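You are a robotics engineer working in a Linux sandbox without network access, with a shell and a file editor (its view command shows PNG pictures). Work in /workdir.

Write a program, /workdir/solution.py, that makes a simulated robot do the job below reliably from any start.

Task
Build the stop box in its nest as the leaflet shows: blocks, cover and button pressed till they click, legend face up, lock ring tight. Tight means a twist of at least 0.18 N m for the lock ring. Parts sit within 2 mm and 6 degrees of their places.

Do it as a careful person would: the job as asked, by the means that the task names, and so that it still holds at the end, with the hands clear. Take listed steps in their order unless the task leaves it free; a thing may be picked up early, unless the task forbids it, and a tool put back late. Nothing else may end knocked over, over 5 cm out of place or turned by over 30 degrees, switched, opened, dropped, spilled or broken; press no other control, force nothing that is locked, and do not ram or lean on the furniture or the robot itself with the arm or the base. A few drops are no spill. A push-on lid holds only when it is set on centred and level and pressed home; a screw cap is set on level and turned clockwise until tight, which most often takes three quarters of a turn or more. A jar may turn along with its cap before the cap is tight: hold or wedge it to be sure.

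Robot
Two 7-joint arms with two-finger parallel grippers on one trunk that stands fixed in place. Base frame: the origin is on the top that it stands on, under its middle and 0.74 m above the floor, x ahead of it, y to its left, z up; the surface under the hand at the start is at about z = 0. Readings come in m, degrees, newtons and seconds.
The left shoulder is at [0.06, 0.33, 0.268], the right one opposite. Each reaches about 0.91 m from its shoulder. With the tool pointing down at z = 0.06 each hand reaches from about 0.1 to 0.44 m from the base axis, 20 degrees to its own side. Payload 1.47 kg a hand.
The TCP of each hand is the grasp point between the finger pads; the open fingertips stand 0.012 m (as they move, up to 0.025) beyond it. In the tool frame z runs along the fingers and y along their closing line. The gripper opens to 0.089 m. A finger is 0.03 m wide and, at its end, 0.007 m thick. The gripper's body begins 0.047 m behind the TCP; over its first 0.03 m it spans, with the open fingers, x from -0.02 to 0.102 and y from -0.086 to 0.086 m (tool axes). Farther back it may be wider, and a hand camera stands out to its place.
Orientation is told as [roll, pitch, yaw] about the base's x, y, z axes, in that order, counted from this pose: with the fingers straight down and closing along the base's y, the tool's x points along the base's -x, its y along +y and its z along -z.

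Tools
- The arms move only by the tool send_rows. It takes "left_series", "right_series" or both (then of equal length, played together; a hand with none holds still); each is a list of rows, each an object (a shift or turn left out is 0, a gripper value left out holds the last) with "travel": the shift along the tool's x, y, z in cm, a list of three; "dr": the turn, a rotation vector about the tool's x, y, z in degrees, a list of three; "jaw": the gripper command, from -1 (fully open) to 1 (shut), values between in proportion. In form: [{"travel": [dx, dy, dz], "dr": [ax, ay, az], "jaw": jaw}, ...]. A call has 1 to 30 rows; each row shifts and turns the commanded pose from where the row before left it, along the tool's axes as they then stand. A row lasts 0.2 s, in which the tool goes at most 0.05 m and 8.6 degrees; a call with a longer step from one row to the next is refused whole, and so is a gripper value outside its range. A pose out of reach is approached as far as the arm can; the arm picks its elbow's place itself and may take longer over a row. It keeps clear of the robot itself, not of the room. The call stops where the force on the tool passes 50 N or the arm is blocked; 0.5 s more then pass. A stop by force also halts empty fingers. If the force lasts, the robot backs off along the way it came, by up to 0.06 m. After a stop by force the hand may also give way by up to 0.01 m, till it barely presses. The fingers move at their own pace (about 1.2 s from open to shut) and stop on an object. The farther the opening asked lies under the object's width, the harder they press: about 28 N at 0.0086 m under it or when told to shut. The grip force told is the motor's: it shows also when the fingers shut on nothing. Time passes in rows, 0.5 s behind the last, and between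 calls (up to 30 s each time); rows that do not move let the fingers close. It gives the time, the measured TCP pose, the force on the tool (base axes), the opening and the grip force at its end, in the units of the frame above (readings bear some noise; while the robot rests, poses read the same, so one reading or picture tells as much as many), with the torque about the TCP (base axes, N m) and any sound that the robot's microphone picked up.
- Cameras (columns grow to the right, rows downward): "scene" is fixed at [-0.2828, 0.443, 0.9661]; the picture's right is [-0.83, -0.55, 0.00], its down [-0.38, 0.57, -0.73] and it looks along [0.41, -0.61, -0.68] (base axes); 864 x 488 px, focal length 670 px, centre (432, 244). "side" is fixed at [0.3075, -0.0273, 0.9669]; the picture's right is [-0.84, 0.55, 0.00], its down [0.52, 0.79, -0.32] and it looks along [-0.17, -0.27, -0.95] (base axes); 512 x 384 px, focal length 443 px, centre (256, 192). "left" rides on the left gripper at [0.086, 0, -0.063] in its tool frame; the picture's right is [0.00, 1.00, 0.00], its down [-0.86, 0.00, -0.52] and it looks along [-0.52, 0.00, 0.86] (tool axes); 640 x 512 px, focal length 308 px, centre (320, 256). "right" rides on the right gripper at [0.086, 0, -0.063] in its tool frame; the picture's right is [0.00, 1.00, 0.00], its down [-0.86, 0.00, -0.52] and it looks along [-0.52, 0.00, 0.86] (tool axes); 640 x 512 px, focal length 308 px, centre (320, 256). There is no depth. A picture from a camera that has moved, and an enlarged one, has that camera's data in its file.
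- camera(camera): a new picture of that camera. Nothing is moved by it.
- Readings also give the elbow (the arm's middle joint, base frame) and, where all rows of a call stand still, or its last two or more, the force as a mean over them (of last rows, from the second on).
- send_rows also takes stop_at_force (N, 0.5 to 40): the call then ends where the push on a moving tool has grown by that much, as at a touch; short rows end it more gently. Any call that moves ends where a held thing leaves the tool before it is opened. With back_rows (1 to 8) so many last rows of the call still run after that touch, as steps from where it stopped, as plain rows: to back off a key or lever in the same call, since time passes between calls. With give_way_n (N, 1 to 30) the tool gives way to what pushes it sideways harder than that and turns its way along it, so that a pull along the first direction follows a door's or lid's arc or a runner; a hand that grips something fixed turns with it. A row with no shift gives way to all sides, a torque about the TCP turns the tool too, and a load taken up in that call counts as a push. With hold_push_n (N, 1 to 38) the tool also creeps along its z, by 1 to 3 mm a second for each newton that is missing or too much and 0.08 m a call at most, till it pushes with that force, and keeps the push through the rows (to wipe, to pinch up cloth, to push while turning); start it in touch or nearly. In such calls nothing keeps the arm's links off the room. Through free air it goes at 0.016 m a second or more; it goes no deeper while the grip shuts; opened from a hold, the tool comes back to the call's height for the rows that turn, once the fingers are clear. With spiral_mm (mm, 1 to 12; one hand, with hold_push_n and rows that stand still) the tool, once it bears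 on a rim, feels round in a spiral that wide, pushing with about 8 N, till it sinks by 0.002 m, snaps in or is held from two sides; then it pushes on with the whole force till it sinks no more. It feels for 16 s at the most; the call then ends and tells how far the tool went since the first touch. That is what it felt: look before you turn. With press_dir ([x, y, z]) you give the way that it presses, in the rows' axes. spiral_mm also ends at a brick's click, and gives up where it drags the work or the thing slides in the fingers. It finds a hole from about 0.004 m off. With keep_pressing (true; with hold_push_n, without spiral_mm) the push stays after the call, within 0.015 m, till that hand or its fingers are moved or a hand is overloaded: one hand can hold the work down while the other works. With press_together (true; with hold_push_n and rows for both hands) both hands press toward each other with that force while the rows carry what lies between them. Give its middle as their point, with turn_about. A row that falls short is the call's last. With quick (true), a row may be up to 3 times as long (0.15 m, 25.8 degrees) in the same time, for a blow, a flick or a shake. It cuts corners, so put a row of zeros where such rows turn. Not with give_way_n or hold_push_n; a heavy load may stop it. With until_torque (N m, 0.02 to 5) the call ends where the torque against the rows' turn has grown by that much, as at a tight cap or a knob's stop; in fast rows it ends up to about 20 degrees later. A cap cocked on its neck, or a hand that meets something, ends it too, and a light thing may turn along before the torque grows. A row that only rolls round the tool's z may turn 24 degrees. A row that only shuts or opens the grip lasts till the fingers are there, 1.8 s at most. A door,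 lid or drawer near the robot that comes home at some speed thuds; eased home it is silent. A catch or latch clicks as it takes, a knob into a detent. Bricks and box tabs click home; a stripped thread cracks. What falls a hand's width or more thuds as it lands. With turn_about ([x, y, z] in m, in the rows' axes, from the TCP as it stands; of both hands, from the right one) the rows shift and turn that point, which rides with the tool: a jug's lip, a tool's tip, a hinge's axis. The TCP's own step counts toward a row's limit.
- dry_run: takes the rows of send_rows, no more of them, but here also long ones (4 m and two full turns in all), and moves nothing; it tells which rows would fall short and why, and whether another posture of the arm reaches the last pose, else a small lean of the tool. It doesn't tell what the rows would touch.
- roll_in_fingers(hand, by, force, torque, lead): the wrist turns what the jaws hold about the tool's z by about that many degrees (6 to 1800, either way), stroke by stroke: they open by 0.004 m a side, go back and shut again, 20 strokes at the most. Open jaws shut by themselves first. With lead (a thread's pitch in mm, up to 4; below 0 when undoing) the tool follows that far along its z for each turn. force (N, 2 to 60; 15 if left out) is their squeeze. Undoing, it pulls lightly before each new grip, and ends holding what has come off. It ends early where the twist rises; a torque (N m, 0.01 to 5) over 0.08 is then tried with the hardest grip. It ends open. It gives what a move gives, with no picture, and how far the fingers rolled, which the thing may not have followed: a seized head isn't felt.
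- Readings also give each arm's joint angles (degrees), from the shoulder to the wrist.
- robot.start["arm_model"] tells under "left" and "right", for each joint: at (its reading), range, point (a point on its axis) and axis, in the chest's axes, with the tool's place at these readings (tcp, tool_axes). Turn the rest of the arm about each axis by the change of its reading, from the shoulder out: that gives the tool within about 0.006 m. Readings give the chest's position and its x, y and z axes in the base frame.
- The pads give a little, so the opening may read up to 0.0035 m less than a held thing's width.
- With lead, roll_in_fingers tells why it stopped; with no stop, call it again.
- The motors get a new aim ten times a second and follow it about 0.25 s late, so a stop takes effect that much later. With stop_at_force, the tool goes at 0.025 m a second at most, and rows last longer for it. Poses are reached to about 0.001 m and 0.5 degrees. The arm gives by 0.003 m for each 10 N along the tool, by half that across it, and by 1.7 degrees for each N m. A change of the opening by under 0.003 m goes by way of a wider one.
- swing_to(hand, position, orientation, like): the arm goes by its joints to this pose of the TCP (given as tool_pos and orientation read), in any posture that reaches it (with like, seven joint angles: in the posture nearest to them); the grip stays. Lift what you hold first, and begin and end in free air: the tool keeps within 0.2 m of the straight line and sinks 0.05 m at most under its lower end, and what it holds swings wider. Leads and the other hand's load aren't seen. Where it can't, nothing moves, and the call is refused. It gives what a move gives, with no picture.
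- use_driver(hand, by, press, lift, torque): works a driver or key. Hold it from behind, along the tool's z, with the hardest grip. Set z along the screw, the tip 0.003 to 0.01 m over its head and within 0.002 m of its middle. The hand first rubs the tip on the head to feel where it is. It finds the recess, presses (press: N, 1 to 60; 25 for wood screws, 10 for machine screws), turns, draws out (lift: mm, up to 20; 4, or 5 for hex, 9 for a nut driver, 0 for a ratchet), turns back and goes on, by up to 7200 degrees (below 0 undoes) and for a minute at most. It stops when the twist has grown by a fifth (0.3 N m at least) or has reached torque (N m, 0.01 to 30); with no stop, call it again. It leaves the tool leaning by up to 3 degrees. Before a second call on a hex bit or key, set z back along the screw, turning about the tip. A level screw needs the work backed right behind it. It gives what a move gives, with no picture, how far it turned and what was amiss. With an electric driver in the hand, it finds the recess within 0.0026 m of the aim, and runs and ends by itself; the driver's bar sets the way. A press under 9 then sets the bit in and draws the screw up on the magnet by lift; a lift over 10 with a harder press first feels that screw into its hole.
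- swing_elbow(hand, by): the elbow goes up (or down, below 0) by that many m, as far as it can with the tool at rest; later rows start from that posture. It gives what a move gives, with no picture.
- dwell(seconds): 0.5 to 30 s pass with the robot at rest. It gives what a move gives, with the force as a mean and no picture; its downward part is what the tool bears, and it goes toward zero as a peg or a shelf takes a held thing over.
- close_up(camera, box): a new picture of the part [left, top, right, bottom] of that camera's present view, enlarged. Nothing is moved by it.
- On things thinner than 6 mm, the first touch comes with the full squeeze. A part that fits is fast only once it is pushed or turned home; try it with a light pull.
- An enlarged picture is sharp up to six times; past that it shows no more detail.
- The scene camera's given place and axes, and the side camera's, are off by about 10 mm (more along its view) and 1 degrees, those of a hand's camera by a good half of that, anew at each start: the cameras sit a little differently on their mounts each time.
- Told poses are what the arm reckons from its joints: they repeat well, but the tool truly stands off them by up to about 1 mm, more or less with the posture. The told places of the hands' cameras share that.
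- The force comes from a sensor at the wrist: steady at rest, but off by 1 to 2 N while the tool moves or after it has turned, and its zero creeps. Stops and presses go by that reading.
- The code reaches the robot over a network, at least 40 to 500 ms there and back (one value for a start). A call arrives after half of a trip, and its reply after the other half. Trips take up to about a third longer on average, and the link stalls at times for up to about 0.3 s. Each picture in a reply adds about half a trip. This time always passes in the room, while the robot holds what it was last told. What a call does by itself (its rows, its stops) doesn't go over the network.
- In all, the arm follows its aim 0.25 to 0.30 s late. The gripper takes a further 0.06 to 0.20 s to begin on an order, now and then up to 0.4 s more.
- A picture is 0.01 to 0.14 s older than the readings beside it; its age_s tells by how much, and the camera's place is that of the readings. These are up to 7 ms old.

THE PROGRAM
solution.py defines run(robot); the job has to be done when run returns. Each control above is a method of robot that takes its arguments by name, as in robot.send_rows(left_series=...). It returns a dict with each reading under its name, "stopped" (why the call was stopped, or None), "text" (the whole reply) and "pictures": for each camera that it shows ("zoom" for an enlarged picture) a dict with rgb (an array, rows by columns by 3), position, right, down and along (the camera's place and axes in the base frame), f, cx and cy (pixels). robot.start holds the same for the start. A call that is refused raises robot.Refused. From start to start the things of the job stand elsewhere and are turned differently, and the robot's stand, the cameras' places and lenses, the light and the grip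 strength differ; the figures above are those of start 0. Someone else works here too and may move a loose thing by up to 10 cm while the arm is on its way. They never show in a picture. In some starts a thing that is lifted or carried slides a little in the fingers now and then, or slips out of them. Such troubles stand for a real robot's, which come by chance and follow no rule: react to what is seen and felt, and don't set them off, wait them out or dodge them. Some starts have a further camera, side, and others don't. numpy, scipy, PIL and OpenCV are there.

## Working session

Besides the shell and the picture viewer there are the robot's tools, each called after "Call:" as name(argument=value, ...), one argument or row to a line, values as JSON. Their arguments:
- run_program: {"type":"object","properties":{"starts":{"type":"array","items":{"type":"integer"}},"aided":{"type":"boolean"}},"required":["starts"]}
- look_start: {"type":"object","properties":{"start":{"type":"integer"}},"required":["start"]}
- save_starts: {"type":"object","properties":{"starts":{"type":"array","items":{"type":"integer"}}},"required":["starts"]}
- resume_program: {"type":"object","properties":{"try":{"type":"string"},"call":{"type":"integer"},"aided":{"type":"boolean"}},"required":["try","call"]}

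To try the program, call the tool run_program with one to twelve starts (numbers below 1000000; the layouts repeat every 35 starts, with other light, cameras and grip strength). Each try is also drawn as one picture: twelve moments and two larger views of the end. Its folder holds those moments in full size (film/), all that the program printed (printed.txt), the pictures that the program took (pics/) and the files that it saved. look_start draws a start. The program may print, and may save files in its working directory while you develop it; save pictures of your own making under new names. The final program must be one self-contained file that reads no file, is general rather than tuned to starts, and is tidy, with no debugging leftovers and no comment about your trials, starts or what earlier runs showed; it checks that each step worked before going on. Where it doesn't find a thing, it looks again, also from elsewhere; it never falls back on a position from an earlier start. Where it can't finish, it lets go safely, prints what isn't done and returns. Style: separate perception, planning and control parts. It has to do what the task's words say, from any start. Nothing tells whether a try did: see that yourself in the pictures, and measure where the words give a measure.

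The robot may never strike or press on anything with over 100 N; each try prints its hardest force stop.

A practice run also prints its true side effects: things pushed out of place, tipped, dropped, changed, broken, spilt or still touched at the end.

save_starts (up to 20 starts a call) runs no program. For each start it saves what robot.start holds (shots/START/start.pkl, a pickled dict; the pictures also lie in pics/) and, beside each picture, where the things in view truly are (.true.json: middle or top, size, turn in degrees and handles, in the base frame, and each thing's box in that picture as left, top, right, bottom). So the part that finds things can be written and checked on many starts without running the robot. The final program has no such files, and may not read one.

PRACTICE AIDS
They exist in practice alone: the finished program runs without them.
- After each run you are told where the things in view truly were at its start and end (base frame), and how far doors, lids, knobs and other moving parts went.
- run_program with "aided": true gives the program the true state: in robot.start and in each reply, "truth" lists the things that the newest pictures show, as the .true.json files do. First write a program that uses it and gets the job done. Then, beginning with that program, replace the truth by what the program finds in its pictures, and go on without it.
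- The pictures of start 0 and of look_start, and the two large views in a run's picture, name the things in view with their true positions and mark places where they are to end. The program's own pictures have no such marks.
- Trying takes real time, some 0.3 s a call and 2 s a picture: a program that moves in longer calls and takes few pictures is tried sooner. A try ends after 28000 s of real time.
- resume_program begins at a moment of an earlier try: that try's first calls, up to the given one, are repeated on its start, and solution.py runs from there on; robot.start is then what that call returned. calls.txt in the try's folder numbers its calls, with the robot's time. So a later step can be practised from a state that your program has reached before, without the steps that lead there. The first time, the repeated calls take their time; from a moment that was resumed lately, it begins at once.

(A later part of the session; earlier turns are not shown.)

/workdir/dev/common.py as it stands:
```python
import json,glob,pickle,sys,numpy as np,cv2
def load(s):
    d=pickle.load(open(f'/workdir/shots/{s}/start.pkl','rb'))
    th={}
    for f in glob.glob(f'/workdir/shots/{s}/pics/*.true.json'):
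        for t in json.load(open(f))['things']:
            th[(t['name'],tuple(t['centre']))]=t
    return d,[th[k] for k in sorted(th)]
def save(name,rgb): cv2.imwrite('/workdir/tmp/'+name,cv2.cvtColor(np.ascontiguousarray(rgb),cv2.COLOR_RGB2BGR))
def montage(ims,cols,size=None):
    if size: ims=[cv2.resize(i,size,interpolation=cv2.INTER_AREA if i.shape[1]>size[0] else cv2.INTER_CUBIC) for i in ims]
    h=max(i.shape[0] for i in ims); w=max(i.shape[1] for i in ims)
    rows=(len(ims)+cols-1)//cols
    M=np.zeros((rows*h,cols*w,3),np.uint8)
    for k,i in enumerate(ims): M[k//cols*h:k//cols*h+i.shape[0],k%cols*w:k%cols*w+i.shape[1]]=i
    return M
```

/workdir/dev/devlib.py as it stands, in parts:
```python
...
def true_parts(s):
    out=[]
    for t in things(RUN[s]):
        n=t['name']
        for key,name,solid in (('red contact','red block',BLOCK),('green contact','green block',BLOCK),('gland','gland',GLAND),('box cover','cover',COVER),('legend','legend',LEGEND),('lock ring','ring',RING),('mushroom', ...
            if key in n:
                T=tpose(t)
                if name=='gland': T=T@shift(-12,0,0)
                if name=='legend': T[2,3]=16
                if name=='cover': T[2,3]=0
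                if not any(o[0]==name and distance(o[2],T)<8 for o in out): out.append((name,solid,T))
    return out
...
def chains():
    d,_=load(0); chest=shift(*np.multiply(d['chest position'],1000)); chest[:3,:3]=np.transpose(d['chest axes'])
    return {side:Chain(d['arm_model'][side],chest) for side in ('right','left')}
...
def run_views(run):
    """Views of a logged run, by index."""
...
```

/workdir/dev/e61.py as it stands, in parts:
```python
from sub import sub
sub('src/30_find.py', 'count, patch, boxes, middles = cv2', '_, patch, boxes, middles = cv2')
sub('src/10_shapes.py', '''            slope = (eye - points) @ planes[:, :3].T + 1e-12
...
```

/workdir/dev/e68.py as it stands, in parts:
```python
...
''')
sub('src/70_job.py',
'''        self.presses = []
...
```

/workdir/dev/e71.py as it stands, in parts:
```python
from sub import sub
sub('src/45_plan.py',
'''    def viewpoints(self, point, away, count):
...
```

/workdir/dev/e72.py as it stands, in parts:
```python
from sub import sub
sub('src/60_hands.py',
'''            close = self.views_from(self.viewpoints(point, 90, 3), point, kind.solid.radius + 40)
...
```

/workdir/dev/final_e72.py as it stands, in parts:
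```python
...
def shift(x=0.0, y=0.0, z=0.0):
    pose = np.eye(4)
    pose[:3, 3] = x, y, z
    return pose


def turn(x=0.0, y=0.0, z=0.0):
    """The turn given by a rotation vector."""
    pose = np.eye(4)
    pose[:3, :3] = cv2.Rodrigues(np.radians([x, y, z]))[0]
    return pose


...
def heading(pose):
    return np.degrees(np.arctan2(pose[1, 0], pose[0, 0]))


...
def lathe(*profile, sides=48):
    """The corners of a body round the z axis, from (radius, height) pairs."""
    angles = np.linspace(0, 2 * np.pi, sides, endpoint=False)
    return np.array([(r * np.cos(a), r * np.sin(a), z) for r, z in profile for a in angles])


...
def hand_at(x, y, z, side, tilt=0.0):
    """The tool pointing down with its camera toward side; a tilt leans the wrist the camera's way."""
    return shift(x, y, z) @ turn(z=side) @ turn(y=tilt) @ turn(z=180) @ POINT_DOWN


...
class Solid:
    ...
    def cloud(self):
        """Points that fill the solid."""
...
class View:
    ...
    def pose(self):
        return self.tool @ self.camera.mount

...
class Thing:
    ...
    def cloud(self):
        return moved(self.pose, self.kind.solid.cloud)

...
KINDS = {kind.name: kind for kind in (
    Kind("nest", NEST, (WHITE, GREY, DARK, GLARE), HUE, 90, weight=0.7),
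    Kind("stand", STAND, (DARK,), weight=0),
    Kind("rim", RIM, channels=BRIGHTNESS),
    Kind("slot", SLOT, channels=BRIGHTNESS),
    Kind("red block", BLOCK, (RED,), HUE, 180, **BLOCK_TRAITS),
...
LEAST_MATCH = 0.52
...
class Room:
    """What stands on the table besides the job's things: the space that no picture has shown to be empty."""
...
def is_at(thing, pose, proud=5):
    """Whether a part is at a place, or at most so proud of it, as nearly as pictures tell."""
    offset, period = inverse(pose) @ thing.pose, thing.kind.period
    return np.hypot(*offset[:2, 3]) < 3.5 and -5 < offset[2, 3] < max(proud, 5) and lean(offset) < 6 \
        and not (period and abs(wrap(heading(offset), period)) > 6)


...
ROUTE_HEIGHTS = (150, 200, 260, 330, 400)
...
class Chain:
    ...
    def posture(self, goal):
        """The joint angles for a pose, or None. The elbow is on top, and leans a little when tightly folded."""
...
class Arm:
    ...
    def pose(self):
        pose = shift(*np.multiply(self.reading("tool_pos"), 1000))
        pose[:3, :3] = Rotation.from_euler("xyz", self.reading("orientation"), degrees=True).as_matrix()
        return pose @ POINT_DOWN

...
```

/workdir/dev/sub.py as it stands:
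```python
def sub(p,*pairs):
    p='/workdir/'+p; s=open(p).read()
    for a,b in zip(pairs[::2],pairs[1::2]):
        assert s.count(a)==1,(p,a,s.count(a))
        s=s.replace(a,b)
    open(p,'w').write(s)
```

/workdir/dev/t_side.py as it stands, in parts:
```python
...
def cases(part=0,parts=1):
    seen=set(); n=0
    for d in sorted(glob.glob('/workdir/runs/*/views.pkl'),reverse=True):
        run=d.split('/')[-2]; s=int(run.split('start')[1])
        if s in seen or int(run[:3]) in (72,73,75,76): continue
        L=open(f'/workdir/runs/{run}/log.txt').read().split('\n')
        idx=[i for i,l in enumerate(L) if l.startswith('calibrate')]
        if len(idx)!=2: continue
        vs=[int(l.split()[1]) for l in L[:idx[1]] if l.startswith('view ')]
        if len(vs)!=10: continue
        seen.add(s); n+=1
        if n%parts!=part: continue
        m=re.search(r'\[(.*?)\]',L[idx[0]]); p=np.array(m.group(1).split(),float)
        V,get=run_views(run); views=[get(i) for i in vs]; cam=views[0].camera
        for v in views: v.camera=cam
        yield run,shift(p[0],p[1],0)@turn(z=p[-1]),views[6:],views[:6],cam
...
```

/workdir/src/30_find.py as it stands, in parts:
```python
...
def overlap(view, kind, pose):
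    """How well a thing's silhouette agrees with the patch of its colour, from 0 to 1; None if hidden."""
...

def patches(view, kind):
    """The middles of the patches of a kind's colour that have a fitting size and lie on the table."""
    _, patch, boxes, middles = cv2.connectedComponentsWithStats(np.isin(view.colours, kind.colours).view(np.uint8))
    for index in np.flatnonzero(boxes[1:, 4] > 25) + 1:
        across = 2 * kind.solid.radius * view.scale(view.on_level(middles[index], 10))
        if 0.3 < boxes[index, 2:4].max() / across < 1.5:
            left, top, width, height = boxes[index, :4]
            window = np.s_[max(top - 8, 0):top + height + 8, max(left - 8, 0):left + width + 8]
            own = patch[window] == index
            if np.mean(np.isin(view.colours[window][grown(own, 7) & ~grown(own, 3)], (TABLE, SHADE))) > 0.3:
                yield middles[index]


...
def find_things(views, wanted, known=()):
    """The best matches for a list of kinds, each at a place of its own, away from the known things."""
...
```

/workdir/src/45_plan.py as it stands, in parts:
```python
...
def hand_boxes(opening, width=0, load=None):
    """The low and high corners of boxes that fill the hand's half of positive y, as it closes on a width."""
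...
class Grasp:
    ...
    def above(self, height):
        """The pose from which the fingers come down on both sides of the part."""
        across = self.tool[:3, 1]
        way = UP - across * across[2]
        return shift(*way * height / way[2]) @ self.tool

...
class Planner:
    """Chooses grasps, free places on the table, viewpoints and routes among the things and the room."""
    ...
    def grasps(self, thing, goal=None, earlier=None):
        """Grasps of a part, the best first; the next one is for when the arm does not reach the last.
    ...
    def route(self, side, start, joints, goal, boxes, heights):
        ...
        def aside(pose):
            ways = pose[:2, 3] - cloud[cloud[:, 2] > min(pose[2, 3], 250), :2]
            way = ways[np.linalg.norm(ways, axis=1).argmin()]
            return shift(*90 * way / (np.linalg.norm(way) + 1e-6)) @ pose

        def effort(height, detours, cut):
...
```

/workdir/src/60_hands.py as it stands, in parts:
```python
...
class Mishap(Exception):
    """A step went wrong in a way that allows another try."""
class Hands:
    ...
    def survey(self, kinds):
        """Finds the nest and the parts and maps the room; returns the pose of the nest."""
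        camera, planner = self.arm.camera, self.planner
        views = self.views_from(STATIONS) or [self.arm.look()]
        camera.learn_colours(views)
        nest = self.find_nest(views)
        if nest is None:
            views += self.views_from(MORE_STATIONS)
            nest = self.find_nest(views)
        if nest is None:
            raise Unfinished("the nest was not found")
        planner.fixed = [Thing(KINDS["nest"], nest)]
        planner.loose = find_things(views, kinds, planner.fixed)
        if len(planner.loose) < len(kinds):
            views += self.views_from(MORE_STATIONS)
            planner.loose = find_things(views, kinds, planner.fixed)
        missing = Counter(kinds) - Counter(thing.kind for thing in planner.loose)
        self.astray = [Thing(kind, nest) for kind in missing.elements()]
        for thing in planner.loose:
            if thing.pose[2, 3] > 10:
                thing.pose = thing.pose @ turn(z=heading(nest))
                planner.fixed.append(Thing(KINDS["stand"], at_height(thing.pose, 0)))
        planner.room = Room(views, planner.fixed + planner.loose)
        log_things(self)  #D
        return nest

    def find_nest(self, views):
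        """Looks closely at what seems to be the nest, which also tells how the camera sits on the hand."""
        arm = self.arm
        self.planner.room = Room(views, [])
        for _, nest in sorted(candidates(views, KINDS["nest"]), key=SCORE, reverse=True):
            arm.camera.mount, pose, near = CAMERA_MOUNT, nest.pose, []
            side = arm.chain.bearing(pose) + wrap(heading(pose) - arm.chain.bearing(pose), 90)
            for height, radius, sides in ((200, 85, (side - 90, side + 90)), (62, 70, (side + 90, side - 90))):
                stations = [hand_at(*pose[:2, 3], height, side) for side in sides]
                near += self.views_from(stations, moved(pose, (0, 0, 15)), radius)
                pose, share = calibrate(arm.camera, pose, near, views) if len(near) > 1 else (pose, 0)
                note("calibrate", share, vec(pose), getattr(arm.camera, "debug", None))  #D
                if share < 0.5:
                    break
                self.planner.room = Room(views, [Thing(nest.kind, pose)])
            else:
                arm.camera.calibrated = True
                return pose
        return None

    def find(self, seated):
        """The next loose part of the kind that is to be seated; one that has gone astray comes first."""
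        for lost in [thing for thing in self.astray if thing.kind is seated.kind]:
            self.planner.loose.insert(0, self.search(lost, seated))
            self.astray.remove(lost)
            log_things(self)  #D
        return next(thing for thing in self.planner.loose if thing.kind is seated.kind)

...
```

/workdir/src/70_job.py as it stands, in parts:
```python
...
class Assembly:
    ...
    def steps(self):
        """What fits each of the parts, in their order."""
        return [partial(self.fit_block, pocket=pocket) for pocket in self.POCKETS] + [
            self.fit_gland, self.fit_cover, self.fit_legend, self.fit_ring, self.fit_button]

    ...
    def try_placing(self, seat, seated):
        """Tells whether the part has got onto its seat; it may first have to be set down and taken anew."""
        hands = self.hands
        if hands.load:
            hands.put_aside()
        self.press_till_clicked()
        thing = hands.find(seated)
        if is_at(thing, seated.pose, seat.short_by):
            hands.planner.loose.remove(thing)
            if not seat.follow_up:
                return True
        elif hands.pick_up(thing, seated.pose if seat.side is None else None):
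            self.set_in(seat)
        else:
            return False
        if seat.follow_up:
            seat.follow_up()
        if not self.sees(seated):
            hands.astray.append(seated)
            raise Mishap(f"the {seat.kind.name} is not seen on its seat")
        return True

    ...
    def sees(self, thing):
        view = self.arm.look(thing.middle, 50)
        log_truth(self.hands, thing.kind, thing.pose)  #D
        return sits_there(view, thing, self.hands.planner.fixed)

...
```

View /tmp/o.png

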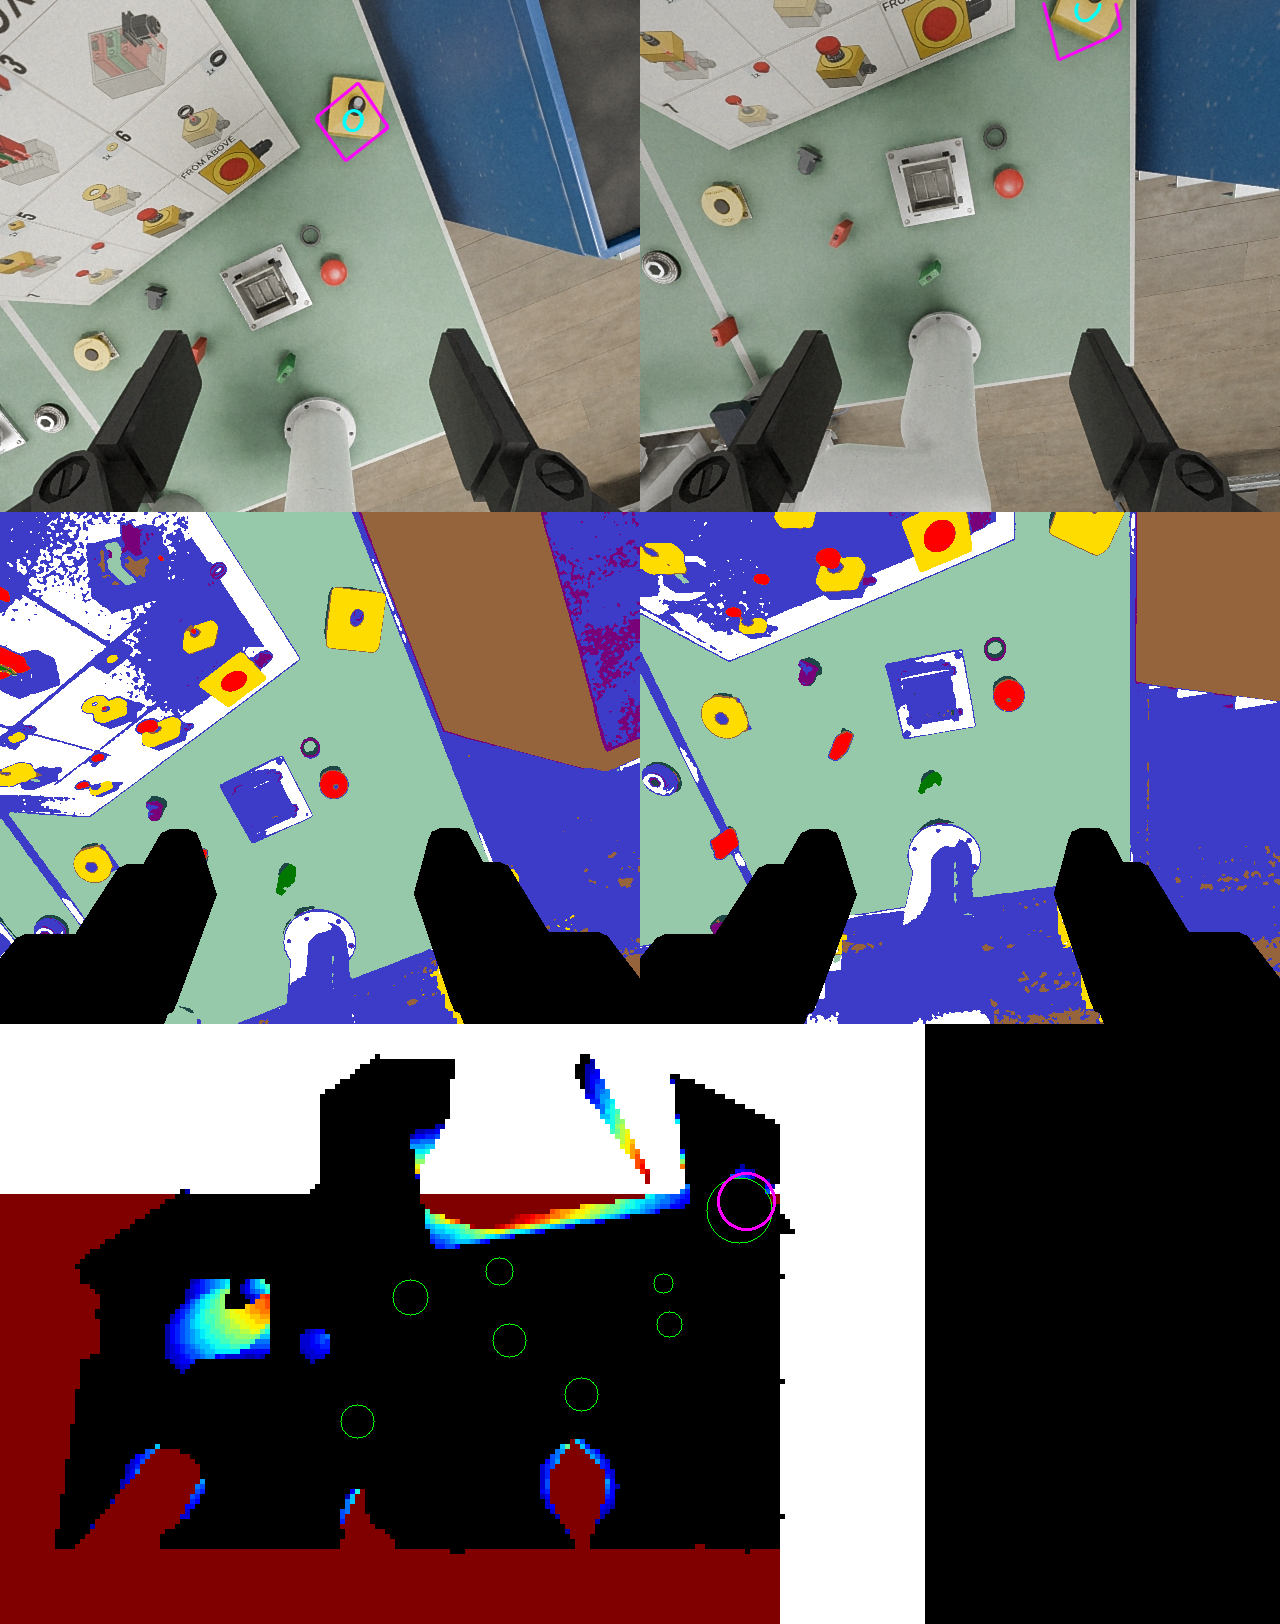

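```bash
cd /workdir/dev && cp -r ../src /tmp/src_e72 && cat > e73.py <<'E'
from sub import sub
sub('src/45_plan.py',
'''            ways = pose[:2, 3] - cloud[cloud[:, 2] > min(pose[2, 3], 250), :2]
            way = ways[np.linalg.norm(ways, axis=1).argmin()]
            return shift(*90 * way / (np.linalg.norm(way) + 1e-6)) @ pose
''','''            tall, steps = np.unique(cloud[cloud[:, 2] > min(pose[2, 3], 250), :2], axis=0), lathe((90, 0), sides=24)
            return shift(*steps[cKDTree(tall).query(pose[:2, 3] + steps[:, :2])[0].argmax()]) @ pose
''')
sub('src/30_find.py',
'''def patches(view, kind):''','''def well_seen(views, thing):
    return sum(overlap(view, thing.kind, thing.pose) is not None for view in views) > 2


def patches(view, kind):''')
sub('src/60_hands.py',
'''        if len(planner.loose) < len(kinds):
''','''        if sum(well_seen(views, thing) for thing in planner.loose) < len(kinds):
''')
sub('src/70_job.py',
'''        thing = hands.find(seated)
''','''        thing = hands.find(seated)
        seen_there = is_at(thing, seated.pose)
''',
'''        if not self.sees(seated):
            hands.astray''','''        if not (seen_there or self.sees(seated)):
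            hands.astray''')
E
PYTHONPATH=.:$PYTHONPATH python3 e73.py
cat > t_route2.py <<'E'
from devlib import *
import sys,time
ns={}
for f in sorted(glob.glob('/tmp/src_e72/[0-9]*.py')): exec(compile(open(f).read(),f,'exec'),ns)
ns['note']=lambda *a:None
old=ns['Planner'].route
kinds=[KINDS[n] for n in ["red block", "green block", "red block", "gland", "cover", "legend", "ring", "button"]]
rng=np.random.default_rng(int(sys.argv[1])); tot=Counter(); tt=np.zeros(2)
for run in sys.argv[2:]:
    V,get=run_views(run); views=[get(i) for i in range(6)]; cam=views[0].camera
    for v in views: v.camera=cam
    L=[l for l in open(f'/workdir/runs/{run}/log.txt') if l.startswith('calibrate')][-1]
    p=np.array(L[L.index('[')+1:L.index(']')].split(),float); nest=shift(p[0],p[1],0)@turn(z=p[3])
    P=Planner(chains()); P.fixed=[Thing(KINDS['nest'],nest)]; P.loose=find_things(views,kinds,P.fixed); P.room=Room(views,P.fixed+P.loose)
    print(run,[(t.kind.name,sum(overlap(v,t.kind,t.pose) is not None for v in views)) for t in P.loose if not well_seen(views,t)])
    poses=[hand_at(*nest[:2,3],130,s) for s in (-90,0,90)]
    for t in P.loose: poses+=[g.hover for g in islice(P.grasps(t),3) if g.side=='right']
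    qs=[(poses[a],poses[b]) for a,b in rng.integers(len(poses),size=(30,2))]
    if '316' in run: qs+=[(hand_at(494.21,-567.27,94.1,102-180),hand_at(452.55,-561.45,85.46,-31.32+180,45)),(hand_at(494.21,-567.27,94.1,102-180),hand_at(452.55,-561.45,85.46,-31.32,-45))]
    ch=P.chains['right']
    for a,b in qs:
        j=ch.posture(a)
        if j is None: continue
        r=[]
        for k,fn in enumerate((old,Planner.route)):
            t0=time.time(); above,post=fn(P,'right',a,j,b,hand_boxes(60),ROUTE_HEIGHTS); tt[k]+=time.time()-t0
            r.append((above[2,3],len(post)) if post else None)
        key='both none' if r==[None,None] else 'new only' if r[0] is None else 'old only' if r[1] is None else 'same' if r[0]==r[1] else 'new better' if r[1][0]+100*r[1][1]<r[0][0]+100*r[0][1] else 'old better'
        tot[key]+=1
        if 'only' in key or 'none' in key: print('  ',key,a[:3,3],round(heading(a)),b[:3,3],round(heading(b)),r)
print(tot,tt)
E
(PYTHONPATH=.:$PYTHONPATH timeout 280 python3 t_route2.py 0 082_start316 082_start310 082_start307 082_start311 082_start312 > /tmp/r0.txt 2>&1 &) ; PYTHONPATH=.:$PYTHONPATH timeout 280 python3 t_route2.py 1 081_start303 081_start295 082_start315 081_start302 082_start309; sleep 5; cat /tmp/r0.txt
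```

```text
081_start303 []
081_start295 [('red block', 2)]
082_start315 []
081_start302 []
082_start309 []
Counter({'same': 138, 'new better': 7, 'old better': 5}) [18.92 21.18]
```

```bash
sleep 20; cat /tmp/r0.txt
```

```text
(no output)
```

```bash
cd /workdir/dev && cat > e74.py <<'E'
from sub import sub
sub('src/70_job.py',
'''        seen_there = is_at(thing, seated.pose)
''','',
'''        if not (seen_there or self.sees(seated)):
            hands.astray.append(seated)
            raise Mishap(f"the {seat.kind.name} is not seen on its seat")
        return True
''','''        if not self.sees(seated):
            hands.astray.append(seated)
            thing = hands.find(seated)  # a look from several sides settles it
            if not is_at(thing, seated.pose):
                raise Mishap(f"the {seat.kind.name} is not on its seat")
            hands.planner.loose.remove(thing)
        return True
''')
E
PYTHONPATH=.:$PYTHONPATH python3 e74.py; sleep 30; cat /tmp/r0.txt; pgrep -af t_route2; sed -n '/def try_placing/,/def set_in/p' ../src/70_job.py
```

```text
24919 timeout 280 python3 t_route2.py 0 082_start316 082_start310 082_start307 082_start311 082_start312
    def try_placing(self, seat, seated):
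        """Tells whether the part has got onto its seat; it may first have to be set down and taken anew."""
        hands = self.hands
        if hands.load:
            hands.put_aside()
        self.press_till_clicked()
        thing = hands.find(seated)
        if is_at(thing, seated.pose, seat.short_by):
            hands.planner.loose.remove(thing)
            if not seat.follow_up:
                return True
        elif hands.pick_up(thing, seated.pose if seat.side is None else None):
            self.set_in(seat)
        else:
            return False
        if seat.follow_up:
            seat.follow_up()
        if not self.sees(seated):
            hands.astray.append(seated)
            thing = hands.find(seated)  # a look from several sides settles it
            if not is_at(thing, seated.pose):
                raise Mishap(f"the {seat.kind.name} is not on its seat")
            hands.planner.loose.remove(thing)
        return True

    def set_in(self, seat):
```

```bash
sleep 45; cat /tmp/r0.txt; pgrep -af t_route2
```

```text
082_start316 []
   new only [ 385.43 -209.96   86.36] -153 [ 496.7  -579.    100.09] 102 [None, (np.float64(260.0), 11)]
   new only [ 498.16 -585.85  100.09] 102 [ 373.57 -150.19   85.12] -63 [None, (np.float64(330.0), 10)]
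   new only [ 373.57 -150.19   85.12] -63 [ 498.16 -585.85  100.09] 102 [None, (np.float64(330.0), 10)]
   both none [ 494.21 -567.27   94.1 ] -78 [ 452.55 -561.45   85.46] 149 [None, None]
082_start310 []
082_start307 []
082_start311 []
   new only [240.83 212.89 109.36] -177 [  75.77 -191.68   92.12] -42 [None, (np.float64(400.0), 2)]
082_start312 []
Counter({'same': 139, 'new better': 4, 'new only': 4, 'old better': 3, 'both none': 1}) [44.4  47.66]
```

```bash
cd /workdir/dev && cat > /tmp/v.py <<'E'
from devlib import *
import sys
kinds=[KINDS[n] for n in ["red block", "green block", "red block", "gland", "cover", "legend", "ring", "button"]]
for run in sys.argv[1:]:
    V,get=run_views(run); views=[get(i) for i in range(6)]; cam=views[0].camera
    for v in views: v.camera=cam
    L=[l for l in open(f'/workdir/runs/{run}/log.txt') if l.startswith('calibrate')][-1]
    p=np.array(L[L.index('[')+1:L.index(']')].split(),float); nest=shift(p[0],p[1],0)@turn(z=p[3])
    loose=find_things(views,kinds,[Thing(KINDS['nest'],nest)])
    out=[]
    for t in loose:
        o=[overlap(v,t.kind,t.pose) for v in views]
        if sum((x or 0)>LEAST_MATCH for x in o)<3: out.append((t.kind.name,t.pose[:2,3],[None if x is None else round(float(x),2) for x in o]))
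    print(run,len(loose),out,flush=True)
E
cd /workdir/dev; (PYTHONPATH=.:$PYTHONPATH python3 /tmp/v.py $(cd ../runs; ls -d 081_*) > /tmp/r0.txt &); PYTHONPATH=.:$PYTHONPATH python3 /tmp/v.py $(cd ../runs; ls -d 082_*); sleep 3; cat /tmp/r0.txt
```

```text
082_start305 8 []
082_start306 8 []
082_start307 8 [('green block', array([104.73,   8.13]), [None, 0.82, None, 0.52, None, 0.72])]
082_start308 8 []
082_start309 8 [('green block', array([ 141.99, -101.9 ]), [None, None, 0.82, 0.39, 0.43, 0.68])]
082_start310 8 []
082_start311 8 []
082_start312 8 []
082_start313 8 []
082_start314 8 []
082_start315 8 []
082_start316 8 [('cover', array([ 498.16, -585.85]), [0.5, None, None, 0.71, 0.66, None])]
081_start293 8 []
081_start294 8 []
081_start295 8 [('red block', array([277.83, 271.29]), [None, None, None, None, 0.91, 0.88])]
081_start296 8 [('red block', array([384.46, 188.67]), [None, None, None, None, 0.9, 0.9])]
081_start297 8 []
081_start298 7 []
081_start299 8 []
081_start300 8 []
081_start301 8 []
081_start302 8 []
081_start303 8 []
081_start304 8 []
```

```bash
cd /workdir && grep -n "well_seen" -r src && sed -n '/def well_seen/,/^def /p' src/30_find.py && wc -l src/*.py
```

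```text
src/30_find.py:32:def well_seen(views, thing):
src/60_hands.py:112:        if sum(well_seen(views, thing) for thing in planner.loose) < len(kinds):
def well_seen(views, thing):
    return sum(overlap(view, thing.kind, thing.pose) is not None for view in views) > 2


def patches(view, kind):
   125 src/00_head.py
   153 src/10_shapes.py
   224 src/20_view.py
   138 src/25_kinds.py
   103 src/30_find.py
    53 src/35_room.py
   175 src/36_measure.py
   223 src/37_locate.py
    81 src/40_chain.py
   349 src/45_plan.py
   153 src/50_arm.py
   364 src/60_hands.py
   321 src/70_job.py
  2462 total
```

```bash
cd /workdir && cat dev/build.sh && cat dev/sumup.sh && cat src/30_find.py
```

```text
#!/bin/bash
# build.sh [final | tail.py]
cd /workdir
if [ "$1" = final ]; then cat src/[0-9]*.py | grep -v '  #D$' > solution.py; else cat src/[0-9]*.py dev/log.py $1 > solution.py; fi
python3 -m py_compile solution.py
#!/bin/bash
for d in /workdir/runs/$1*; do f=$d/log.txt; echo $(basename $d) snaps $(grep -o "heard:.*" $f | grep -o snap | wc -l) pops $(grep -o "heard:.*" $f | grep -o pop | wc -l) other $(grep -o "heard: [a-z, ]*" $f | grep -v "snap\|pop" | sed 's/ stopped.*//; s/heard: //' | sort | uniq -c | tr -s ' \n' ' ') "| presses" $(grep -A200 "^STEP button" $f | grep -c "^press") "| aside" $(grep -c "^PUT ASIDE" $f) "|" $(grep "^tighten" $f) $(grep -c Traceback $f); done
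# ======================================================================================
# Perception: finding things by their colour and outline
# ======================================================================================

LEAST_MATCH = 0.52


def overlap(view, kind, pose):
    """How well a thing's silhouette agrees with the patch of its colour, from 0 to 1; None if hidden."""
    middle = moved(pose, kind.solid.middle)
    scale, pixel = view.scale(middle), view.project(middle)
    if not view.inside(pixel):
        return None
    half = int(1.5 * scale * kind.solid.radius) + 5
    corner = pixel.astype(int) - half
    colours = cv2.warpAffine(view.colours, np.c_[np.eye(2), -corner], (2 * half, 2 * half),
                             flags=cv2.INTER_NEAREST, borderValue=HIDDEN)
    shape = view.silhouette(kind.solid, pose, corner, colours.shape)
    seen, own = shape & (colours != HIDDEN), np.any([colours == colour for colour in kind.colours], axis=0)
    if seen.sum() < 0.7 * shape.sum():
        return None
    return (own & seen).sum() / (seen | own & grown(shape, 2 + 0.25 * half)).sum()


def match(views, kind, pose):
    """The mean overlap in the views that show the place. Of several views two must; one may disagree."""
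    overlaps = sorted(share for share in (overlap(view, kind, pose) for view in views) if share is not None)
    overlaps = overlaps[len(overlaps) > 2:]
    return sum(overlaps) / max(len(overlaps), min(len(views), 2))


def well_seen(views, thing):
    return sum(overlap(view, thing.kind, thing.pose) is not None for view in views) > 2


def patches(view, kind):
    """The middles of the patches of a kind's colour that have a fitting size and lie on the table."""
    _, patch, boxes, middles = cv2.connectedComponentsWithStats(np.isin(view.colours, kind.colours).view(np.uint8))
    for index in np.flatnonzero(boxes[1:, 4] > 25) + 1:
        across = 2 * kind.solid.radius * view.scale(view.on_level(middles[index], 10))
        if 0.3 < boxes[index, 2:4].max() / across < 1.5:
            left, top, width, height = boxes[index, :4]
            window = np.s_[max(top - 8, 0):top + height + 8, max(left - 8, 0):left + width + 8]
            own = patch[window] == index
            if np.mean(np.isin(view.colours[window][grown(own, 7) & ~grown(own, 3)], (TABLE, SHADE))) > 0.3:
                yield middles[index]


def settle(views, kind, pose):
    """Turns and shifts a thing on the table to where it matches the views best."""
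    def altered(x, y, angle):
        middle = moved(pose, kind.solid.middle)
        return shift(*middle + (x, y, 0)) @ turn(z=angle) @ shift(*-middle) @ pose

    period = kind.period_at(pose)
    best, pose = max(((match(views, kind, altered(0, 0, angle)), altered(0, 0, angle))
                      for angle in np.arange(0, period or 1, 15)), key=SCORE)
    for step in (4, 2, 1):
        steps = step * np.diag([1, 1, 3])[:3 if period else 2]
        for _ in range(6):
            score, nearby = max(((match(views, kind, altered(*move)), altered(*move)) for move in (*steps, *-steps)),
                                key=SCORE)
            if score <= best:
                break
            best, pose = score, nearby
    return best, pose


def candidates(views, kind):
    """Each place where a thing of this kind may lie, with its match."""
    for support in kind.supports:
        tried, rest = [], shift(z=support)
        middle = moved(rest, kind.solid.middle)
        for view in views:
            for pixel in patches(view, kind):
                place = view.on_level(pixel, middle[2])
                pose = shift(*place - middle) @ rest
                if all(np.linalg.norm(place - other) > 12 for other in tried) and match(views, kind, pose) > 0.15:
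                    tried.append(place)
                    score, pose = settle(views, kind, pose)
                    if score > LEAST_MATCH:
                        yield score, Thing(kind, pose)


def find_things(views, wanted, known=()):
    """The best matches for a list of kinds, each at a place of its own, away from the known things."""
    def together(first, second):
        return apart(first.middle, second.middle) < 22

    places = []
    for score, thing in sorted((pair for kind in dict.fromkeys(wanted) for pair in candidates(views, kind)),
                               key=SCORE, reverse=True):
        if not any(together(thing, other) for other in known):
            place = next((place for place in places if any(together(thing, other) for _, other in place.values())), {})
            if not place:
                places.append(place)
            thing.score = score  #D
            place.setdefault(thing.kind, (score, thing))
    scores = np.array([[place.get(kind, [0])[0] for place in places] for kind in wanted])
    return [places[column][wanted[row]][1] for row, column in zip(*linear_sum_assignment(-scores ** 2))
            if scores[row, column]]
```

```bash
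cd /workdir && cat > dev/e75.py <<'EOF'
from sub import sub
sub('src/30_find.py', '''def well_seen(views, thing):
    return sum(overlap(view, thing.kind, thing.pose) is not None for view in views) > 2
''', '''def well_seen(views, thing):
    """Whether at least three views agree on where a thing lies."""
    return sum((overlap(view, thing.kind, thing.pose) or 0) > LEAST_MATCH for view in views) > 2
''')
EOF
cd dev && PYTHONPATH=.:$PYTHONPATH python3 e75.py; cd .. && dev/build.sh && cat src/60_hands.py
```

```text
# ======================================================================================
# Control: finding, taking and carrying parts
# ======================================================================================

class Unfinished(Exception):
    """The job cannot go on."""


class Mishap(Exception):
    """A step went wrong in a way that allows another try."""


class Hands:
    """Both arms, what is known of the table, and the part that is being carried."""

    def __init__(self, robot):
        readings = dict(robot.start)
        self.arms = {side: Arm(robot, side, readings) for side in ("right", "left")}
        self.planner = Planner({side: arm.chain for side, arm in self.arms.items()})
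        self.arm, self.load = self.arms["right"], None
        self.astray = []  # parts that have to be sought, each where it was last seen

    def start(self):
        for arm in self.arms.values():
            arm.follow(at_height(arm.aim, max(380, arm.aim[2, 3])), step=40)
        self.arm = self.arms["left"]
        self.use("right")

    def use(self, side):
        """Parks the arm at work if the other one is to take over."""
        parking = PARKING[self.arm.side]
        if self.arm.side != side and distance(self.arm.aim, parking) > 5 and not self.travel(parking):
            raise Unfinished(f"the {self.arm.side} arm did not get out of the way")
        self.arm = self.arms[side]

    def move(self, *poses, **options):
        there = self.arm.follow(*poses, **options)
        self.check_load()
        return there

    def rise(self, by):
        self.move(shift(z=by) @ self.arm.aim, step=15)

    def travel(self, goal, gap=None):
        """Goes to a pose by a low route, or else by a higher one; tells whether it got there."""
        if not self.arm.can_reach(goal):
            note("NO REACH", vec(goal))  #D
            return False
        return any(self.swing_over(goal, gap, heights) for heights in (ROUTE_HEIGHTS, ROUTE_HEIGHTS[2:]))

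    def swing_over(self, goal, gap, heights):
        """Rises, swings over and comes down to a pose; tells whether it got there."""
        arm = self.arm
        boxes = hand_boxes(max(arm.gap, gap or 0), load=self.load)
        above, postures = self.planner.route(arm.side, arm.aim, arm.joints, goal, boxes, heights)
        if distance(arm.aim, above) > 3:
            if not self.move(above) and distance(arm.pose, above) > 25:
                return False
            if arm.elbow_lean > 30:  # the route was planned for an elbow on top
                postures = self.planner.route(arm.side, arm.aim, arm.joints, goal, boxes, [arm.aim[2, 3]])[1]
        if not postures:
            note("NO ROUTE", vec(arm.aim), vec(goal))  #D
            return False
        if gap is not None and abs(arm.gap - gap) > 2:
            arm.set_gap(gap)
        for posture in postures:
            there = arm.swing(posture)
            self.check_load()
            if not there:
                return False
        return distance(arm.aim, goal) < 0.1 or arm.can_follow(goal) and self.move(goal)

    def check_load(self):
        """Notices a part that has slipped out of the fingers."""
        arm, load = self.arm, self.load
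        if load and arm.gap < load.width - 4:
            arm.set_gap(0)
            if arm.gap < 2:
                self.astray.append(self.release(load.width + 4))
                note("SLIPPED", load.kind.name)  #D
                raise Mishap(f"the {load.kind.name} slipped out of the fingers")
            load.width, load.upright = arm.gap, False

    def release(self, gap):
        """Opens the fingers and returns the part as they held it."""
        thing = Thing(self.load.kind, self.arm.pose @ self.load.held)
        self.arm.set_gap(gap)
        self.load = None
        return thing

    def views_from(self, stations, around=None, radius=0.0):
        self.use("right")
        return [self.arm.look(around, radius) for station in stations if self.travel(station, FULL_GAP)]

    def viewpoints(self, point, away, count):
        self.use("right")
        return self.planner.viewpoints(point, away, count, self.arm.can_reach)

    def survey(self, kinds):
        """Finds the nest and the parts and maps the room; returns the pose of the nest."""
        camera, planner = self.arm.camera, self.planner
        views = self.views_from(STATIONS) or [self.arm.look()]
        camera.learn_colours(views)
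        nest = self.find_nest(views)
        if nest is None:
            views += self.views_from(MORE_STATIONS)
            nest = self.find_nest(views)
        if nest is None:
            raise Unfinished("the nest was not found")
        planner.fixed = [Thing(KINDS["nest"], nest)]
        planner.loose = find_things(views, kinds, planner.fixed)
        if sum(well_seen(views, thing) for thing in planner.loose) < len(kinds):
            views += self.views_from(MORE_STATIONS)
            planner.loose = find_things(views, kinds, planner.fixed)
        missing = Counter(kinds) - Counter(thing.kind for thing in planner.loose)
        self.astray = [Thing(kind, nest) for kind in missing.elements()]
        for thing in planner.loose:
            if thing.pose[2, 3] > 10:
                thing.pose = thing.pose @ turn(z=heading(nest))
                planner.fixed.append(Thing(KINDS["stand"], at_height(thing.pose, 0)))
        planner.room = Room(views, planner.fixed + planner.loose)
        log_things(self)  #D
        return nest

    def find_nest(self, views):
        """Looks closely at what seems to be the nest, which also tells how the camera sits on the hand."""
        arm = self.arm
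        self.planner.room = Room(views, [])
        for _, nest in sorted(candidates(views, KINDS["nest"]), key=SCORE, reverse=True):
            arm.camera.mount, pose, near = CAMERA_MOUNT, nest.pose, []
            side = arm.chain.bearing(pose) + wrap(heading(pose) - arm.chain.bearing(pose), 90)
            for height, radius, sides in ((200, 85, (side - 90, side + 90)), (62, 70, (side + 90, side - 90))):
                stations = [hand_at(*pose[:2, 3], height, side) for side in sides]
                near += self.views_from(stations, moved(pose, (0, 0, 15)), radius)
                pose, share = calibrate(arm.camera, pose, near, views) if len(near) > 1 else (pose, 0)
                note("calibrate", share, vec(pose), getattr(arm.camera, "debug", None))  #D
                if share < 0.5:
                    break
                self.planner.room = Room(views, [Thing(nest.kind, pose)])
            else:
                arm.camera.calibrated = True
                return pose
        return None

    def find(self, seated):
        """The next loose part of the kind that is to be seated; one that has gone astray comes first."""
        for lost in [thing for thing in self.astray if thing.kind is seated.kind]:
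            self.planner.loose.insert(0, self.search(lost, seated))
            self.astray.remove(lost)
            log_things(self)  #D
        return next(thing for thing in self.planner.loose if thing.kind is seated.kind)

    def lose(self, thing):
        self.planner.loose.remove(thing)
        self.astray.append(thing)

    def search(self, lost, seated):
        """Finds a part again. It may lie any way up, and may have dropped onto its seat."""
        planner, kind, finds = self.planner, lost.kind, []
        known = planner.fixed + planner.loose
        last_seen = seated.middle if apart(lost.middle, seated.middle) < 40 else np.r_[lost.middle[:2], 15]

        def look_at(point):
            note("LEAD", kind.name, point)  #D
            close = self.views_from(self.viewpoints(point, 90, 3), point, kind.solid.radius + 40)
            if len(close) < 3:
                close += self.views_from(self.viewpoints(point, 200, 2), point, kind.solid.radius + 40)
            guesses = [lost.pose, *(perches(seated.pose) if apart(point, seated.middle) < 40 else ())]
            return locate(close, kind, point, known, guesses)

        for lead in self.leads(kind, last_seen, known):
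            score, thing = look_at(lead)
            if 0.9 < score < 1.6 and apart(thing.middle, lead) > 20:
                score, thing = look_at(thing.middle)
            finds.append((score, thing))
            if score > 1.25 or score > 1.1 and np.linalg.norm(thing.middle - seated.middle) < 9:
                break
        score, thing = max(finds, key=SCORE)
        if score < 1.1:
            raise Unfinished(f"the {kind.name} was not found")
        planner.room.forget(thing)
        log_truth(self, kind, thing.pose)  #D
        return thing

    def leads(self, kind, last_seen, known):
        """Points worth a close look: where a part was last seen, then what more and more stations show."""
        room, views, tried = self.planner.room, [], [last_seen]
        yield last_seen
        stations = sorted(STATIONS + MORE_STATIONS, key=lambda station: apart(station[:3, 3], last_seen))
        for station in self.viewpoints(last_seen, 200, 2) + stations:
            views += self.views_from([station])
            for _, point in sorted(strays(views, kind, known), reverse=True,
                                   key=lambda stray: stray[0] / (100 + apart(stray[1], last_seen))):
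                free = room.height_at(point) == 0 or station is stations[-1] and not room.buries(point)
                on_table = point[2] < 45 and free
                on_box = self.planner.from_box(point) < 70
                if (on_table or on_box) and in_work_area(point) and all(apart(point, other) > 20 for other in tried):
                    tried.append(point)
                    yield point

    def inspect(self, thing):
        """Measures a part from above, and tells whether it lies about where it was."""
        arm = self.arm
        if thing.exact:
            return True
        view = arm.look(thing.middle, thing.kind.solid.radius + 22)
        if arm.camera.calibrated:
            pose = measure_on_table(view, thing)
        else:
            arm.camera.learn_colours([arm.look()])
            score, pose = settle([view], thing.kind, thing.pose)
            pose = thing.pose if score > LEAST_MATCH and distance(pose, thing.pose) < 15 else None
        if pose is not None:
            thing.pose = pose
            log_truth(self, thing.kind, pose)  #D
        return pose is not None

    def reaches(self, grasp):
        """Whether its arm can come down to a grasp once the other arm is out of the way."""
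        self.use(grasp.side)
        way = [grasp.tool, grasp.hover]
        if distance(self.arm.aim, grasp.hover) > 15:
            way.append(at_height(grasp.hover, ROUTE_HEIGHTS[0]))
        return all(map(self.arm.can_reach, way))

    def approach(self, thing, goal):
        """Brings a hand over a part and returns the grasp that suits it as seen from there."""
        grasp = None
        for _ in range(16):
            earlier = grasp
            grasp = next(filter(self.reaches, islice(self.planner.grasps(thing, goal, earlier), 160)), None)
            if grasp is None:
                if earlier is None:
                    break
                continue
            if earlier and grasp.resembles(earlier):
                return grasp
            note("GRASP", thing.kind.name, grasp.side, vec(thing.pose), "lean %.0f" % lean(thing.pose), "tool", vec(grasp.tool), "tilt %.0f" % (180 - lean(grasp.tool)), grasp.width, grasp.opening, grasp.final, "cost %.0f" % grasp.cost)  #D
            if not (self.travel(grasp.hover, grasp.opening) and self.arm.can_follow(grasp.above(10), grasp.tool)):
                self.planner.tried.append(grasp)
                grasp = None
            elif not self.inspect(thing):
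                self.lose(thing)
                raise Mishap(f"the {thing.kind.name} is no longer where it was")
        raise Unfinished(f"the {thing.kind.name} is out of reach")

    def reach_round(self, thing, grasp):
        """Lowers the open fingers round a part; round a thin one on the table, they feel for the table."""
        arm = self.arm
        if thing.kind.thin and lowest_of_hand(grasp.tool, grasp.width) < 1:
            arm.follow(grasp.hover, gap=grasp.width + 6)
            if arm.follow(grasp.above(5), step=5, stop_at_force=5):
                arm.follow(grasp.above(-4), step=1, stop_at_force=2)
        else:
            arm.follow(grasp.hover, gap=grasp.opening)
            arm.follow(grasp.above(10), grasp.tool, step=5, stop_at_force=5)
        return distance(arm.pose, grasp.tool) < 2.5

    def lifts_box(self, weight):
        """Whether the box hangs on the hand, which would otherwise bear that weight; twice felt, 2 mm apart."""
        arm, planner = self.arm, self.planner
        limit = weight + 0.3 + 0.45 * sum(thing.kind.weight for thing in planner.fixed)
        if planner.from_box(arm.pose[:3, 3]) > 70 or arm.weigh() < limit:
            return False
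        note("HEAVY", -arm.reading("contact_force")[2] - weight, limit - weight)  #D
        self.rise(2)
        return arm.weigh() > limit

    def comes_free(self, lifted, weight):
        """Lifts a gripped part a little, and sets it back if something holds it."""
        arm, start = self.arm, self.arm.aim
        stages = (0.4, 1) if self.planner.from_box(start[:3, 3]) < 40 else (1,)
        if all(arm.follow(blend(start, lifted, stage), step=2.5, stop_at_force=6) and not self.lifts_box(weight)
               for stage in stages):
            return True
        note("NOT FREE")  #D
        if not arm.follow(start, step=1, stop_at_force=6):
            arm.follow(start, step=1, stop_at_force=12)
        return False

    def draw_clear(self, thing):
        """Slides a part that lies flat in the box away from the walls, so that the fingers fit beside it."""
        touch, way = self.planner.drag(thing)
        note("DRAG", way, vec(touch.tool))  #D
        if np.hypot(*way) > 3.5 and sum(map(touch.resembles, self.planner.tried)) < 3:
            self.planner.tried.append(touch)
            self.use(touch.side)
            if self.travel(touch.hover, 0):
                self.arm.follow(touch.above(6), step=5, stop_at_force=3)
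                self.arm.follow(touch.above(-3), step=1, stop_at_force=2)
                self.arm.follow(shift(*way) @ self.arm.aim, step=1, hold_push_n=3)
                self.rise(HOVER)
                self.lose(thing)
                raise Mishap(f"the {thing.kind.name} had to be drawn away from the wall of the box")

    def pick_up(self, thing, goal=None):
        """Takes a part and lifts it; tells whether it is held in such a way that it can be fitted."""
        if self.planner.in_box(thing, below=36):
            self.draw_clear(thing)
        grasp = self.approach(thing, goal)
        arm, in_box = self.arm, self.planner.in_box(thing, below=60)
        weight = arm.weigh() + thing.kind.weight
        if self.reach_round(thing, grasp) or in_box:  # there the backs of the fingers may stop on the rim
            short = max(arm.aim[2, 3] - grasp.tool[2, 3], 0)
            arm.set_gap(grasp.width - 10)
            load = Load(thing, grasp, arm.pose, arm.gap)
            if abs(arm.gap - grasp.width) < 3.2 and self.comes_free(grasp.above(short + 5), weight):
                self.planner.loose.remove(thing)
                self.load = load
                if not grasp.final:
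                    self.planner.tried.append(grasp)
                self.move(grasp.above(short + 10), grasp.hover, step=15)
                return grasp.final
            arm.set_gap(arm.gap + 4 if in_box else grasp.opening)
        arm.follow(grasp.hover, step=15)
        self.planner.tried.append(grasp)
        self.lose(thing)
        raise Mishap(f"the fingers did not get hold of the {thing.kind.name}")

    def touch_down(self, tool):
        """Lowers the carried part till it touches; tells whether it did so at about that pose of the tool."""
        start = self.arm.aim
        self.move(shift(z=8) @ tool, step=5, stop_at_force=4)
        self.move(shift(z=-8) @ tool, step=2, stop_at_force=3)
        if self.arm.pose[2, 3] < tool[2, 3] + (8 if self.load.upright else 25):
            return True
        note("NO TOUCH DOWN", self.arm.pose[2, 3] - tool[2, 3])  #D
        self.move(start, step=15)
        return False

    def put_aside(self):
        """Sets the carried part down on the open table, or else where it was taken from."""
        arm, load = self.arm, self.load
        for tool in self.planner.places(arm.side, load, arm.aim):
            if self.travel(shift(z=45) @ tool) and arm.can_follow(tool) and self.touch_down(tool):
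                thing = self.release(load.grasp.opening)
                note("PUT ASIDE", vec(thing.pose), "lean %.0f" % lean(thing.pose), load.upright)  #D
                if load.upright and lean(thing.pose) < 4 and abs(thing.pose[2, 3]) < 4:
                    self.planner.loose.insert(0, Thing(load.kind, stood(thing.pose)))
                else:
                    self.astray.append(thing)
                self.rise(HOVER)
                return
        raise Unfinished(f"there is no place to set the {load.kind.name} down")

    def take_for_flipped(self, thing):
        """Moves a part to the open table. It looks the same either way up, and counts as upside down from now on."""
        self.planner.loose.insert(0, thing)
        self.pick_up(thing)
        self.put_aside()
        for other in self.planner.loose + self.astray:
            if other.kind is thing.kind:
                other.pose, other.exact = other.pose @ thing.kind.flip, True

    def withdraw(self):
        """Leaves the hands empty and clear of everything."""
        try:
            if self.load:
                self.put_aside()
        except (Unfinished, Mishap) as trouble:
            print(f"While letting go: {trouble}.")
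        self.arm.follow(at_height(self.arm.aim, max(260, self.arm.aim[2, 3])))
```

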